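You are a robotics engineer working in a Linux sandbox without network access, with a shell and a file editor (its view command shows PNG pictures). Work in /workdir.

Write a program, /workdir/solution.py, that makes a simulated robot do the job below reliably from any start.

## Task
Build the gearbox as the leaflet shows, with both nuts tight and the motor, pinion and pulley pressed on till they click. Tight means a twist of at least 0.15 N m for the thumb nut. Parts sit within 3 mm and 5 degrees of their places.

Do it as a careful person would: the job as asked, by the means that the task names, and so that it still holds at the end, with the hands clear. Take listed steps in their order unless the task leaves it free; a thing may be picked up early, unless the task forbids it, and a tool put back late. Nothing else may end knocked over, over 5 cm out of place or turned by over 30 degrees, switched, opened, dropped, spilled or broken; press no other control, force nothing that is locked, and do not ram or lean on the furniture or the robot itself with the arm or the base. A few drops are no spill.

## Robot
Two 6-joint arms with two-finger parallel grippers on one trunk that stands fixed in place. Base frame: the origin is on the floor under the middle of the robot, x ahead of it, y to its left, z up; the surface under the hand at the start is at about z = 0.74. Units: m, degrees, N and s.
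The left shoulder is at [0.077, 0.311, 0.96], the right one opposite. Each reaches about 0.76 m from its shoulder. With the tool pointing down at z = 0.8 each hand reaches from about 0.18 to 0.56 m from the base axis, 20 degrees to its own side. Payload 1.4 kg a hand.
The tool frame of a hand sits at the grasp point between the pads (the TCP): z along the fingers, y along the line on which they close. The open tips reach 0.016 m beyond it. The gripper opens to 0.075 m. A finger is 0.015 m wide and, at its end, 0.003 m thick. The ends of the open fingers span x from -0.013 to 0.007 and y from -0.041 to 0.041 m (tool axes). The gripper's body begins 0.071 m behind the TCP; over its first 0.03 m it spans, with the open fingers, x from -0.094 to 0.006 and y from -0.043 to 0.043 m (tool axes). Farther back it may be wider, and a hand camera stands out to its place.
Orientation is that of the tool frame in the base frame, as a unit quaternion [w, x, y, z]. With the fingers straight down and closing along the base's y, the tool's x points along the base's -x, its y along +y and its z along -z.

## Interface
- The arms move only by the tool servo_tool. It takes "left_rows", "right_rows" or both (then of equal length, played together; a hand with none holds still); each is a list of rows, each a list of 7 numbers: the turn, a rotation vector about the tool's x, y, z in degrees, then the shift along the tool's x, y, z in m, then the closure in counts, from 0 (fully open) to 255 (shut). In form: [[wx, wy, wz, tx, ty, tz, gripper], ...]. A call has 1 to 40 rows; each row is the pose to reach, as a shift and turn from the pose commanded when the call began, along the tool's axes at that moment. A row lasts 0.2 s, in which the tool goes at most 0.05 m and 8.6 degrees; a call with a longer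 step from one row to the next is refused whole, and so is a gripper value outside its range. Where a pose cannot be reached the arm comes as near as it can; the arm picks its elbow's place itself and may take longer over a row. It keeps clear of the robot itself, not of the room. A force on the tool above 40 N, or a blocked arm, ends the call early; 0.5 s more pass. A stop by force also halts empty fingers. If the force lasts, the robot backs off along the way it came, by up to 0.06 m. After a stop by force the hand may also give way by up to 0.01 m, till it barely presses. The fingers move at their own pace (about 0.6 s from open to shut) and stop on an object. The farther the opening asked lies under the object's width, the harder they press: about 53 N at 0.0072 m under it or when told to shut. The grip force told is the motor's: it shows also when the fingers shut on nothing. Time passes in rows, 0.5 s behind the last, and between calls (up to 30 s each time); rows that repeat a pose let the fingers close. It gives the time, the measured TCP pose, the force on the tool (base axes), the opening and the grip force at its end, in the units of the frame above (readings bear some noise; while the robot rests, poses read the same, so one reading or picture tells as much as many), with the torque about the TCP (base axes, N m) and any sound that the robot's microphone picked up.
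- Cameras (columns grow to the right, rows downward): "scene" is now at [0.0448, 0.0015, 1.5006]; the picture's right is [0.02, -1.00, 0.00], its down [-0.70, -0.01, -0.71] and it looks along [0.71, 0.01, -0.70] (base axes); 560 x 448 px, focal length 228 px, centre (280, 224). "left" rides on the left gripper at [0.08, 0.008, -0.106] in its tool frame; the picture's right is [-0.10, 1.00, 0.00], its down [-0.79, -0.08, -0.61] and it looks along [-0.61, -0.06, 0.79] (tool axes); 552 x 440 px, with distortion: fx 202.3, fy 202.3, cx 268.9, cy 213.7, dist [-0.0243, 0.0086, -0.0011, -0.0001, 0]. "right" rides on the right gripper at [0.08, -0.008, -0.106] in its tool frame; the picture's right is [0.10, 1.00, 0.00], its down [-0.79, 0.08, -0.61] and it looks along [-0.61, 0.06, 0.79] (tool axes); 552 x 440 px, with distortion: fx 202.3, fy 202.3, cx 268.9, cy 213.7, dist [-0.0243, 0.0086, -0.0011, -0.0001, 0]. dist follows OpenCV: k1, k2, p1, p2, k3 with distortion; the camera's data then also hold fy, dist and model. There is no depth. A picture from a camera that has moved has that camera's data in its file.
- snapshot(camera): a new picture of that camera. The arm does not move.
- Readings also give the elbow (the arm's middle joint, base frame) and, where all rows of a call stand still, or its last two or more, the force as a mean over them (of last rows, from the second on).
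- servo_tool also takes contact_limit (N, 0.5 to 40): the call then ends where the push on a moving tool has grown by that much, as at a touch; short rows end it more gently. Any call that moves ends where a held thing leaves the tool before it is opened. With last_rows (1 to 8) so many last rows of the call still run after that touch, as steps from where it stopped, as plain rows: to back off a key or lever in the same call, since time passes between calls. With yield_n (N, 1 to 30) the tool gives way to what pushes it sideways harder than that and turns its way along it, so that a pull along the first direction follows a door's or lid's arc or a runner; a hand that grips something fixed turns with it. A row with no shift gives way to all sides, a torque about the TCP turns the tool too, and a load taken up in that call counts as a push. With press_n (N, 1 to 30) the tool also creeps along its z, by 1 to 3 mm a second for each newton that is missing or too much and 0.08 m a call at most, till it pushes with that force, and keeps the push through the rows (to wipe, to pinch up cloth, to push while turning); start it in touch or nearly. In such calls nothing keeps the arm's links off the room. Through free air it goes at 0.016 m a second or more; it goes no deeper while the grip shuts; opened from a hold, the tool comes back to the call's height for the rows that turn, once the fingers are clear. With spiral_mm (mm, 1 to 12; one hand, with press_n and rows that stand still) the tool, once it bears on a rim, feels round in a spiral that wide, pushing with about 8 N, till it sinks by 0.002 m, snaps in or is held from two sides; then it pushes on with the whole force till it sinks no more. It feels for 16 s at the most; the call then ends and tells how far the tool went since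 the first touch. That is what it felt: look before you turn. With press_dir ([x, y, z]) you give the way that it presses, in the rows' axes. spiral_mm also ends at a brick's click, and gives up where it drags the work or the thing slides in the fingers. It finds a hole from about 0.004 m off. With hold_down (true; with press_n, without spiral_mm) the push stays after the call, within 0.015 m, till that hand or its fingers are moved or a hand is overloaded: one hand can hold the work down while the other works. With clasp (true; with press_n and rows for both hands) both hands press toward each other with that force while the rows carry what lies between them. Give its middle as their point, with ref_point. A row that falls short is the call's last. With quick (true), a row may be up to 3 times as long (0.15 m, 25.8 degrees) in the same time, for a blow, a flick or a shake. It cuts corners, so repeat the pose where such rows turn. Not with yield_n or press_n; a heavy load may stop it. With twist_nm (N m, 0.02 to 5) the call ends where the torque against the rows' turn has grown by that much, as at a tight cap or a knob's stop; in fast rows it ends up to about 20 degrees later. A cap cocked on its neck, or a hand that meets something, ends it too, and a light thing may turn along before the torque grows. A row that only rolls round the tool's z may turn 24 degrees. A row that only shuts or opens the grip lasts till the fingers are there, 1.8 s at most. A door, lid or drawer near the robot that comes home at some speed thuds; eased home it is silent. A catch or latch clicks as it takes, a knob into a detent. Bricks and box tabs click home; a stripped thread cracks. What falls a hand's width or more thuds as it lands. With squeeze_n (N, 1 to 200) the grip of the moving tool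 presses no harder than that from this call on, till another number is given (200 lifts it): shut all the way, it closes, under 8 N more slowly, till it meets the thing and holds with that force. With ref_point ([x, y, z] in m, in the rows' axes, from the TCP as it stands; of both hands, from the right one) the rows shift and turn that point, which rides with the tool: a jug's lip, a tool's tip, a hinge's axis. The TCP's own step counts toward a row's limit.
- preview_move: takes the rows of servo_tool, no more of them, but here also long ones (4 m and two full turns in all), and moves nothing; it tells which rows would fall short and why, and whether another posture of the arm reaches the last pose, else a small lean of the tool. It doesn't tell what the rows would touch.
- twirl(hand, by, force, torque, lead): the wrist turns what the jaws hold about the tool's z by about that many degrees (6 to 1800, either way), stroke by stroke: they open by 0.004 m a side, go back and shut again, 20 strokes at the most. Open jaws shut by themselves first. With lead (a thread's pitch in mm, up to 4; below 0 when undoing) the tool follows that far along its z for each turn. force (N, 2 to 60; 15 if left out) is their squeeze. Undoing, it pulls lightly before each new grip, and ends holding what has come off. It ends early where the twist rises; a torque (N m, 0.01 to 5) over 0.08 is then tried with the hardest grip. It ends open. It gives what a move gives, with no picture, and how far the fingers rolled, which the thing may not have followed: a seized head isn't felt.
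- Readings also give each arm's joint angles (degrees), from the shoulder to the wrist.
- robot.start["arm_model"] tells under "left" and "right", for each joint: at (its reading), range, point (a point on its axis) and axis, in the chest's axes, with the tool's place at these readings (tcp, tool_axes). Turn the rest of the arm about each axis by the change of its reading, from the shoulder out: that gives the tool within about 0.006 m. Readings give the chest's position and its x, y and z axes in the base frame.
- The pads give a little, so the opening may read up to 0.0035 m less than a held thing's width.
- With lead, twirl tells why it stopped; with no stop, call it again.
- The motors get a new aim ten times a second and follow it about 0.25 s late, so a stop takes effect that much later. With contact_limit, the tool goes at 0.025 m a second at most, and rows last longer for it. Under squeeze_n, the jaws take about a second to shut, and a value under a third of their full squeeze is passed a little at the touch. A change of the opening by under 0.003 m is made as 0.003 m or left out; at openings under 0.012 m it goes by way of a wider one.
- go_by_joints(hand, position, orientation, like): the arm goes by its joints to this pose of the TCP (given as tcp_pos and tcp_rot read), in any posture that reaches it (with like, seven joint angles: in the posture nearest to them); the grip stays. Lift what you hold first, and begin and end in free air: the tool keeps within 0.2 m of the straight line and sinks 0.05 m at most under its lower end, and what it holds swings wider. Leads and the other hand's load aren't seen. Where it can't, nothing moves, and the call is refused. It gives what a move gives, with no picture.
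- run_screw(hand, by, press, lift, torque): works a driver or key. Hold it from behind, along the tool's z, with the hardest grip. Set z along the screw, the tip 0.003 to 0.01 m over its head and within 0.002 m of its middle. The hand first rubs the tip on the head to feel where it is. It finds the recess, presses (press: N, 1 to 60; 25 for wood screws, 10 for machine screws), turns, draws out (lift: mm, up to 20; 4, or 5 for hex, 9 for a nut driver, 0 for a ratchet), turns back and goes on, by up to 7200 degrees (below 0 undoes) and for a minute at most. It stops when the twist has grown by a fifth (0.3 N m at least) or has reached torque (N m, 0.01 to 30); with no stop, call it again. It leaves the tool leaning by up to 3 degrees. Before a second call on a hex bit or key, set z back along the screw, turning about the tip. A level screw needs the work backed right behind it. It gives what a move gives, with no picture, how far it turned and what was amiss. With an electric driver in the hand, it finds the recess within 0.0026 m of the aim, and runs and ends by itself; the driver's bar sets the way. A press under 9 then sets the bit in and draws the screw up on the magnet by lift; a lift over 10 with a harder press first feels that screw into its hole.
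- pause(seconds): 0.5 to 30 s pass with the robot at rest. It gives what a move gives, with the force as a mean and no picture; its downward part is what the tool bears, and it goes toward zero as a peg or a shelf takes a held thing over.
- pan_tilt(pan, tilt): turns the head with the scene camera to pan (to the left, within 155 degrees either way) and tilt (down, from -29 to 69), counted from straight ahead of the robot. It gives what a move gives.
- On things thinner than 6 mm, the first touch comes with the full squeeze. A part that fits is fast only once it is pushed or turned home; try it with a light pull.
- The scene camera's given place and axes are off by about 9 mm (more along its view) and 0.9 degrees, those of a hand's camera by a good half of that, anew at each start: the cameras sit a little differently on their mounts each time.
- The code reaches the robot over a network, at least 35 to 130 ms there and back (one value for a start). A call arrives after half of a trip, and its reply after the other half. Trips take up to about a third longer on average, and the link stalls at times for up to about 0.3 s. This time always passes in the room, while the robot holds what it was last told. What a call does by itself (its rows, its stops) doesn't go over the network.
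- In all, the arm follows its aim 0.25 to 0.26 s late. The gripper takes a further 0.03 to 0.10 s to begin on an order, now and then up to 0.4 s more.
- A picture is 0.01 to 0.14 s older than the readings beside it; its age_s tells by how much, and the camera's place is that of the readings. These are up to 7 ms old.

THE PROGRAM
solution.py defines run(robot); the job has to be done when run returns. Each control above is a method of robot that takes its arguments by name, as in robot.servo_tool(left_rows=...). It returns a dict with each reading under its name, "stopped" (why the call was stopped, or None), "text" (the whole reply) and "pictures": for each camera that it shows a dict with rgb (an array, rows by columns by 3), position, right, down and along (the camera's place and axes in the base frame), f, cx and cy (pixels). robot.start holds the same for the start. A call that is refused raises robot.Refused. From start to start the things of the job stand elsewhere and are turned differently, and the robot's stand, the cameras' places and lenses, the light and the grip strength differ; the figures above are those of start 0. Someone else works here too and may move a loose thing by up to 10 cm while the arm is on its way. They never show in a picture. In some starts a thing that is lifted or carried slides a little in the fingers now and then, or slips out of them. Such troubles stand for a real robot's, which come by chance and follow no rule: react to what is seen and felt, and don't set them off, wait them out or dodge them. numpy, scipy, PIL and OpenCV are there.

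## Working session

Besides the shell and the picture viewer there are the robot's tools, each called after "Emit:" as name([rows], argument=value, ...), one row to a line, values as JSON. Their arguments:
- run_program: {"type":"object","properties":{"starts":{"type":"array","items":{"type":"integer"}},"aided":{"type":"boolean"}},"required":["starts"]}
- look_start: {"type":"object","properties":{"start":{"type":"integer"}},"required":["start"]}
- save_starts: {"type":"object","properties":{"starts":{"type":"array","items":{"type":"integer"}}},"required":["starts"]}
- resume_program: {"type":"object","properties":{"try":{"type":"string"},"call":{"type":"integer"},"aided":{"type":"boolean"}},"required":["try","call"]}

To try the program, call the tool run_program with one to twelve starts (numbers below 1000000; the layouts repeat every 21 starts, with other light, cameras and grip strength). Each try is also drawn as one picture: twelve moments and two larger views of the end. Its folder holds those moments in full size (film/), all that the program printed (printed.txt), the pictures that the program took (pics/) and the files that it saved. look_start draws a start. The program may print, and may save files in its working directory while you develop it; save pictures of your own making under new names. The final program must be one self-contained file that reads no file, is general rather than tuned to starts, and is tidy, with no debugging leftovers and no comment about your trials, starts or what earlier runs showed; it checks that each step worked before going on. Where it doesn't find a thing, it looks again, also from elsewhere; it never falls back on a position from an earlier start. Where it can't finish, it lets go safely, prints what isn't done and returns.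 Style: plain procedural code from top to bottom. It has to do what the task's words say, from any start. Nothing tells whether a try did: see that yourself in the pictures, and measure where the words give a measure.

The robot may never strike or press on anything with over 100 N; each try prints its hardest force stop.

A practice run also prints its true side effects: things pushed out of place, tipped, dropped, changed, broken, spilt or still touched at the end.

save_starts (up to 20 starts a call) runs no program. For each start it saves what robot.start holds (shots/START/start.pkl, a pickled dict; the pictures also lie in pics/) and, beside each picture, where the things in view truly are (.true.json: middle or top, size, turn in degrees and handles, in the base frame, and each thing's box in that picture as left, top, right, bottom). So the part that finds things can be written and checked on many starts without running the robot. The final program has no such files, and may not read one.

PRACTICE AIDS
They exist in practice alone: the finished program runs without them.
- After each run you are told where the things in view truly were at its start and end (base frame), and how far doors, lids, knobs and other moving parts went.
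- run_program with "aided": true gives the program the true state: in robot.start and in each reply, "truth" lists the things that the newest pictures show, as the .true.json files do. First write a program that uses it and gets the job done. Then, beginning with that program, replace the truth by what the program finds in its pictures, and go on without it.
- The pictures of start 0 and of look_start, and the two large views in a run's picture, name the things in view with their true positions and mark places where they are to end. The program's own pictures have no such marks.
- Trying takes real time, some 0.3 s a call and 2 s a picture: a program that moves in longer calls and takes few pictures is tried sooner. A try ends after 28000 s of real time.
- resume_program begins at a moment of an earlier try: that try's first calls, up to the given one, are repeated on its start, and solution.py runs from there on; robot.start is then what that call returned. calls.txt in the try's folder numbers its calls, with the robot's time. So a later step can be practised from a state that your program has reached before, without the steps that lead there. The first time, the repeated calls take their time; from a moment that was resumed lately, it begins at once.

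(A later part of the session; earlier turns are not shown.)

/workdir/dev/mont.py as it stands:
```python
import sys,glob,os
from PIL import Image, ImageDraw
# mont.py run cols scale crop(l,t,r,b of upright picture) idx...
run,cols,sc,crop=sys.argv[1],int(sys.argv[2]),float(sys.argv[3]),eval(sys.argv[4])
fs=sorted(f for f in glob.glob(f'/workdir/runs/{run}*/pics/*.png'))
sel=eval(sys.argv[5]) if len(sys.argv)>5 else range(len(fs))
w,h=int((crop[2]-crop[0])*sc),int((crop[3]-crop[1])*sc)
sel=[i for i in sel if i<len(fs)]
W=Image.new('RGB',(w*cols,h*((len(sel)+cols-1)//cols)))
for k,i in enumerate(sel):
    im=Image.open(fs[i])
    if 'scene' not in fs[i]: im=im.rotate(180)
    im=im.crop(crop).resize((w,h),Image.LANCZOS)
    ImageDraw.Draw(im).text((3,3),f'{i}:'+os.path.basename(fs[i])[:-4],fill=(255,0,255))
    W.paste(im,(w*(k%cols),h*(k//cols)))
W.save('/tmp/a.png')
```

View /tmp/a.png

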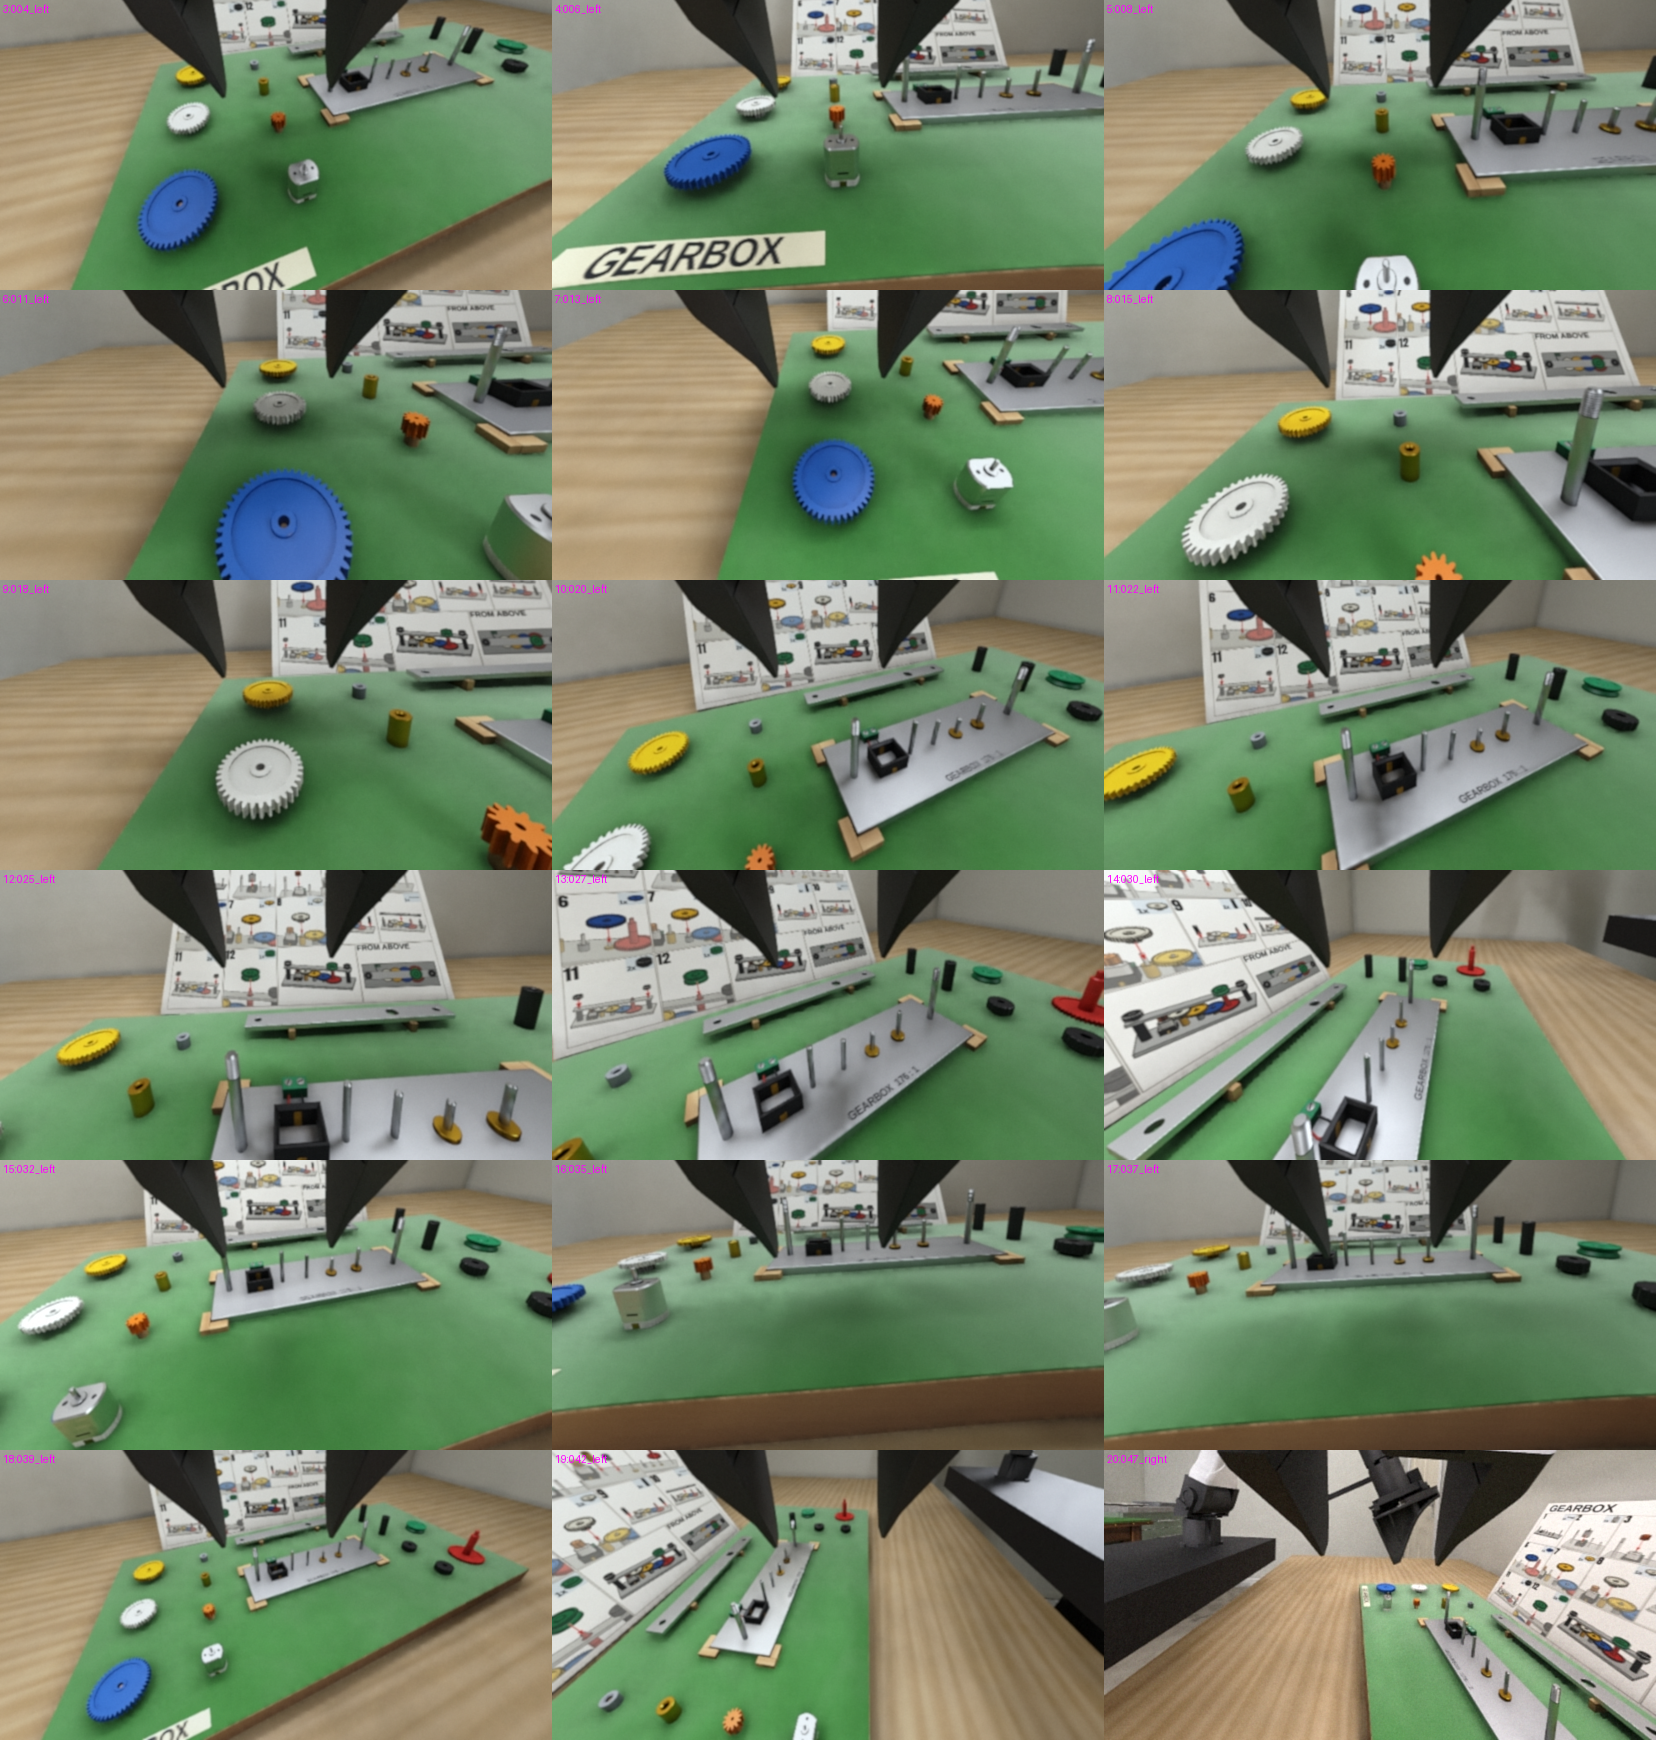

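```bash
cd /workdir/dev; python3 mont.py 004 3 1 "(0,150,552,440)" "range(21,34)"; python3 - <<'EOF'
from PIL import Image
im=Image.open('/workdir/runs/004_start1/pics/047_right.png').rotate(180).crop((130,80,400,290)).resize((1080,840),Image.LANCZOS); im.save('/tmp/b.png')
EOF
```

```text
(no output)
```

View /tmp/a.png

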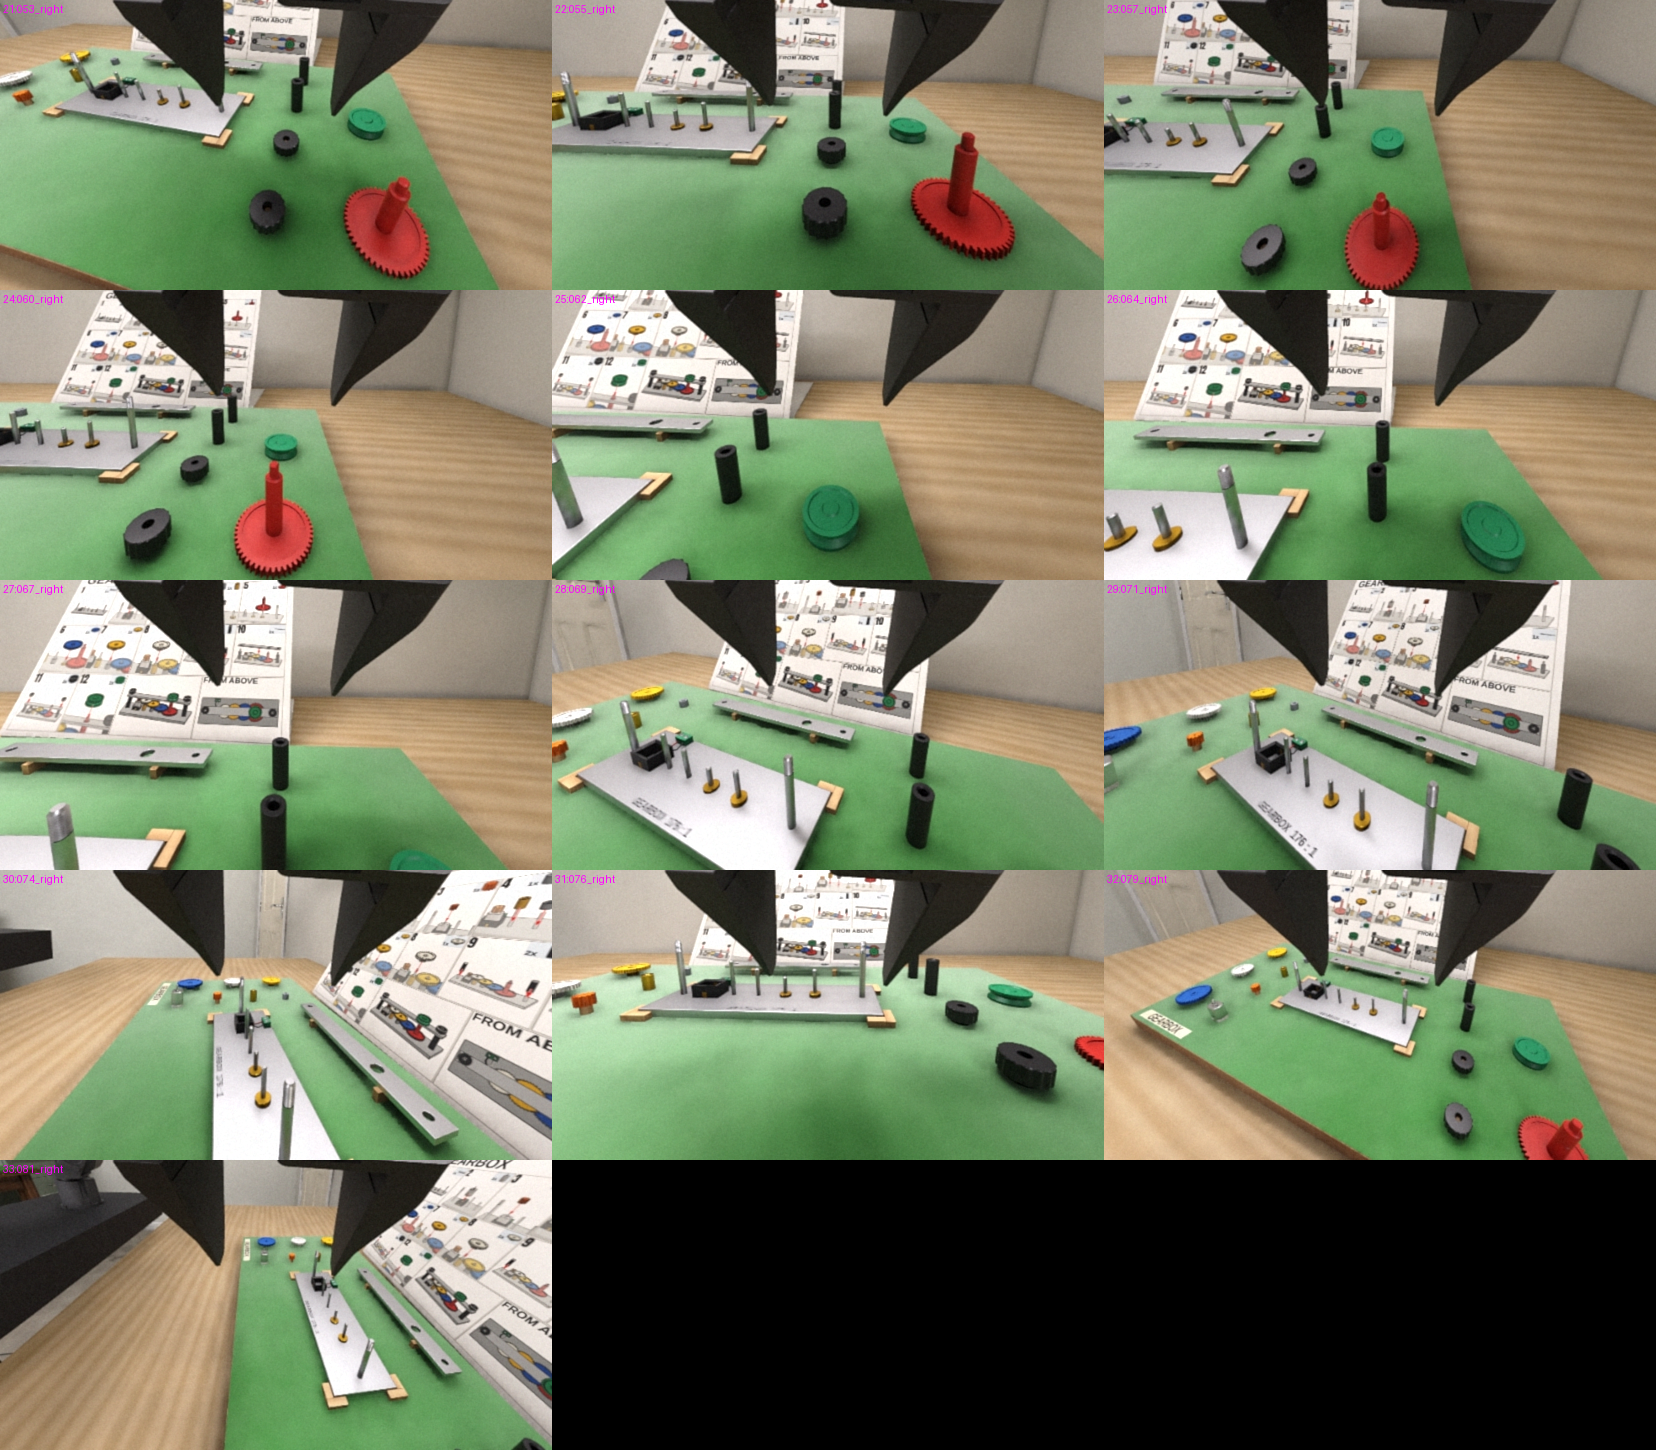

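View /tmp/b.png

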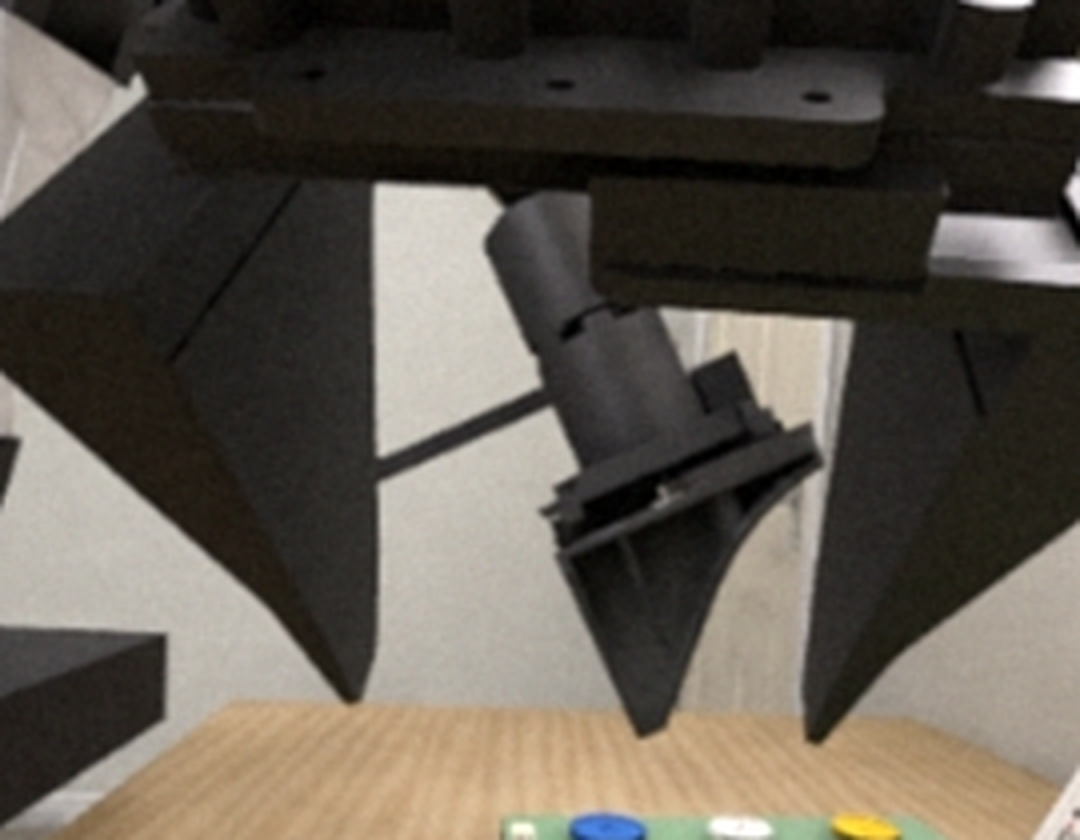

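```bash
cd /workdir/runs/004_start1; python3 -c "
import pickle,json
L=pickle.load(open('log.pkl','rb'))
seen={}
for n,k,r,c in L:
    t=r.get('truth')
    if t:
        for x in (t if isinstance(t,list) else t['things']): seen[(x['name'],x['centre'][0])]=x
for k,x in seen.items(): print({a:b for a,b in x.items() if a!='box'})
print(L[2][2]['truth'] if not isinstance(L[2][2]['truth'],list) else L[2][2]['truth'][:2])
"; cat /workdir/shots/1/pics/000_left.true.json | head -c 600; pip list 2>/dev/null | head -40; which gcc g++ cc
```

```text
{'name': 'white double gear', 'centre': [0.547, 0.27, 0.772], 'size': [0.036, 0.036, 0.014], 'yaw': -90.0, 'tilt': 0, 'foot_top_z': [0.765, 0.779]}
{'name': 'yellow double gear', 'centre': [0.629, 0.27, 0.772], 'size': [0.04, 0.04, 0.014], 'yaw': -90.0, 'tilt': 0, 'foot_top_z': [0.765, 0.779]}
{'name': 'blue double gear', 'centre': [0.465, 0.27, 0.772], 'size': [0.044, 0.044, 0.014], 'yaw': -90.0, 'tilt': 0, 'foot_top_z': [0.765, 0.779]}
{'name': 'red output gear', 'centre': [0.465, -0.22, 0.79], 'size': [0.048, 0.048, 0.05], 'yaw': -90.0, 'tilt': 0, 'foot_top_z': [0.765, 0.815]}
{'name': 'long spacer', 'centre': [0.575, 0.19, 0.774], 'size': [0.012, 0.012, 0.019], 'yaw': -90.0, 'tilt': 0, 'foot_top_z': [0.765, 0.784]}
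{'name': 'short spacer', 'centre': [0.635, 0.19, 0.77], 'size': [0.012, 0.012, 0.011], 'yaw': -90.0, 'tilt': 0, 'foot_top_z': [0.765, 0.776]}
{'name': 'pillar sleeve', 'centre': [0.575, -0.145, 0.785], 'size': [0.014, 0.014, 0.04], 'yaw': -90.0, 'tilt': 0, 'foot_top_z': [0.765, 0.805]}
{'name': 'pillar sleeve', 'centre': [0.635, -0.145, 0.785], 'size': [0.014, 0.014, 0.04], 'yaw': -90.0, 'tilt': 0, 'foot_top_z': [0.765, 0.805]}
{'name': 'bridge bar', 'centre': [0.65, 0.027, 0.777], 'size': [0.209, 0.022, 0.005], 'yaw': -90.0, 'tilt': 0, 'foot_top_z': [0.775, 0.78]}
{'name': 'gearbox motor', 'centre': [0.455, 0.19, 0.782], 'size': [0.02, 0.015, 0.034], 'yaw': -90.0, 'tilt': 0, 'foot_top_z': [0.765, 0.799]}
{'name': 'pinion gear', 'centre': [0.515, 0.19, 0.778], 'size': [0.012, 0.012, 0.01], 'yaw': -90.0, 'tilt': 0, 'foot_top_z': [0.773, 0.783]}
{'name': 'thumb nut', 'centre': [0.455, -0.145, 0.772], 'size': [0.024, 0.024, 0.014], 'yaw': -90.0, 'tilt': 0, 'foot_top_z': [0.765, 0.779]}
{'name': 'thumb nut', 'centre': [0.515, -0.145, 0.772], 'size': [0.024, 0.024, 0.014], 'yaw': -90.0, 'tilt': 0, 'foot_top_z': [0.765, 0.779]}
{'name': 'output pulley', 'centre': [0.56, -0.22, 0.771], 'size': [0.036, 0.036, 0.012], 'yaw': -90.0, 'tilt': 0, 'foot_top_z': [0.765, 0.777]}
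{'name': 'gearbox plate', 'centre': [0.545, 0.027, 0.797], 'size': [0.215, 0.07, 0.064], 'yaw': -90.0, 'tilt': 0, 'foot_top_z': [0.765, 0.829]}
{'name': 'gearbox board', 'centre': [0.55, 0.025, 0.759], 'size': [0.6, 0.29, 0.039], 'yaw': -90.0, 'tilt': 0, 'foot_top_z': [0.74, 0.779]}
[{'name': 'white double gear', 'centre': [0.547, 0.27, 0.772], 'size': [0.036, 0.036, 0.014], 'yaw': -90.0, 'tilt': 0, 'foot_top_z': [0.765, 0.779]}, {'name': 'yellow double gear', 'centre': [0.629, 0.27, 0.772], 'size': [0.04, 0.04, 0.014], 'yaw': -90.0, 'tilt': 0, 'foot_top_z': [0.765, 0.779]}]
{"time_s": 0.0, "things": [{"name": "white double gear", "centre": [0.547, 0.27, 0.772], "size": [0.036, 0.036, 0.014], "yaw": -90.0, "tilt": 0, "foot_top_z": [0.765, 0.779]}, {"name": "yellow double gear", "centre": [0.629, 0.27, 0.772], "size": [0.04, 0.04, 0.014], "yaw": -90.0, "tilt": 0, "foot_top_z": [0.765, 0.779]}, {"name": "blue double gear", "centre": [0.465, 0.27, 0.772], "size": [0.044, 0.044, 0.014], "yaw": -90.0, "tilt": 0, "foot_top_z": [0.765, 0.779], "box": [185, 213, 206, 230]}, {"name": "red output gear", "centre": [0.465, -0.22, 0.79], "size": [0.048, 0.048, 0.05], "yaw": -9which: no gcc in (/usr/local/sbin:/usr/local/bin:/usr/sbin:/usr/bin:/sbin:/bin)
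which: no g++ in (/usr/local/sbin:/usr/local/bin:/usr/sbin:/usr/bin:/sbin:/bin)
which: no cc in (/usr/local/sbin:/usr/local/bin:/usr/sbin:/usr/bin:/sbin:/bin)
```

```bash
cd /workdir; python3 - <<'EOF'
import pickle,numpy as np
from PIL import Image
W=Image.new('RGB',(5*330,4*290))
for s in range(20):
    p=pickle.load(open(f'shots/{s}/start.pkl','rb'))['pictures']['scene']
    d=np.array([.62,.025,.80])-p['position'];z=d@p['along']
    u=p['cx']+p['f']*(d@p['right'])/z;v=p['cy']+p['f']*(d@p['down'])/z
    k=p['f']/250
    W.paste(Image.fromarray(p['rgb']).crop((int(u-110*k),int(v-110*k),int(u+110*k),int(v+83*k))).resize((330,290),Image.LANCZOS),(330*(s%5),290*(s//5)))
W.save('/tmp/a.png')
EOF
```

```text
(no output)
```

View /tmp/a.png

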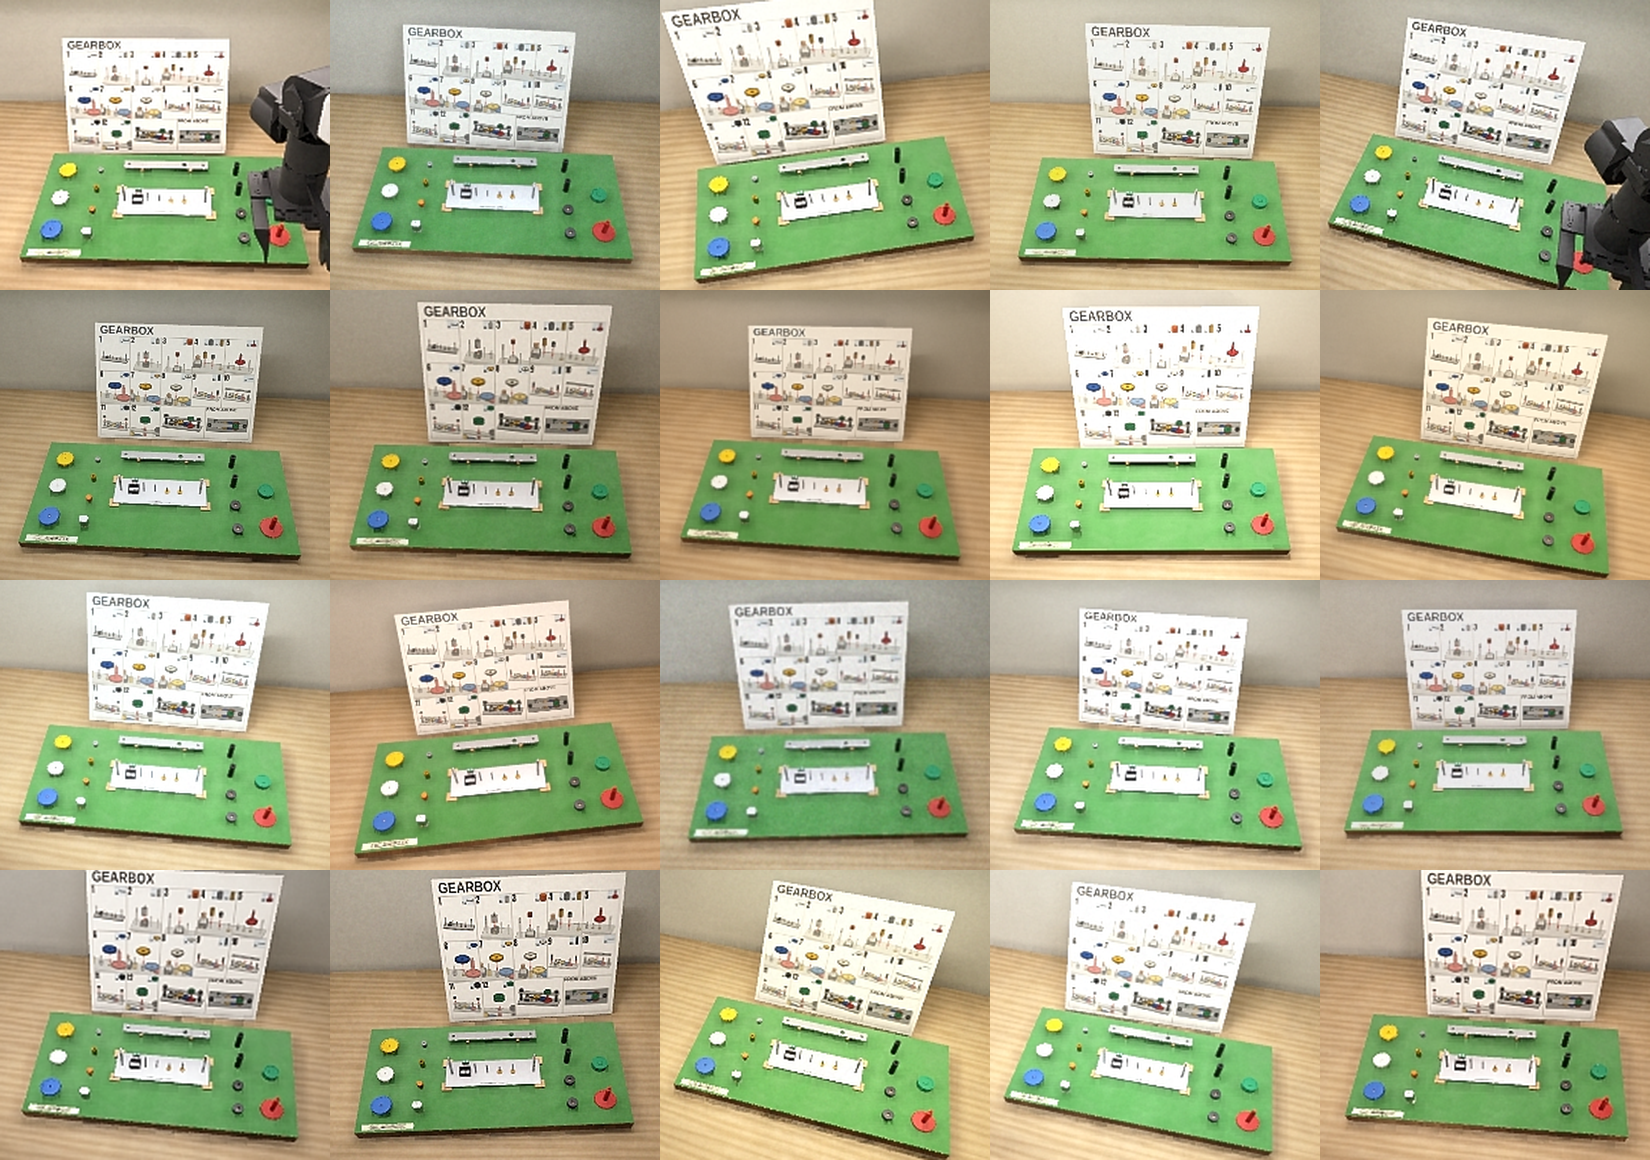

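```bash
cd /workdir/runs/004_start1; python3 - <<'EOF'
from PIL import Image
W=Image.new('RGB',(1700,1200))
def c(f,b,k): return Image.open(f'pics/{f}.png').rotate(180).crop(b).resize(((b[2]-b[0])*k,(b[3]-b[1])*k),Image.BICUBIC)
W.paste(c('025_left',(205,320,545,440),5),(0,0))
W.paste(c('015_left',(360,235,552,400),4),(0,600))
W.paste(c('006_left',(250,225,330,345),5),(780,600))
W.paste(c('055_right',(240,270,480,420),2),(1200,600))
W.paste(c('027_left',(135,325,275,440),3),(1200,880))
W.save('/tmp/a.png')
EOF
```

```text
(no output)
```

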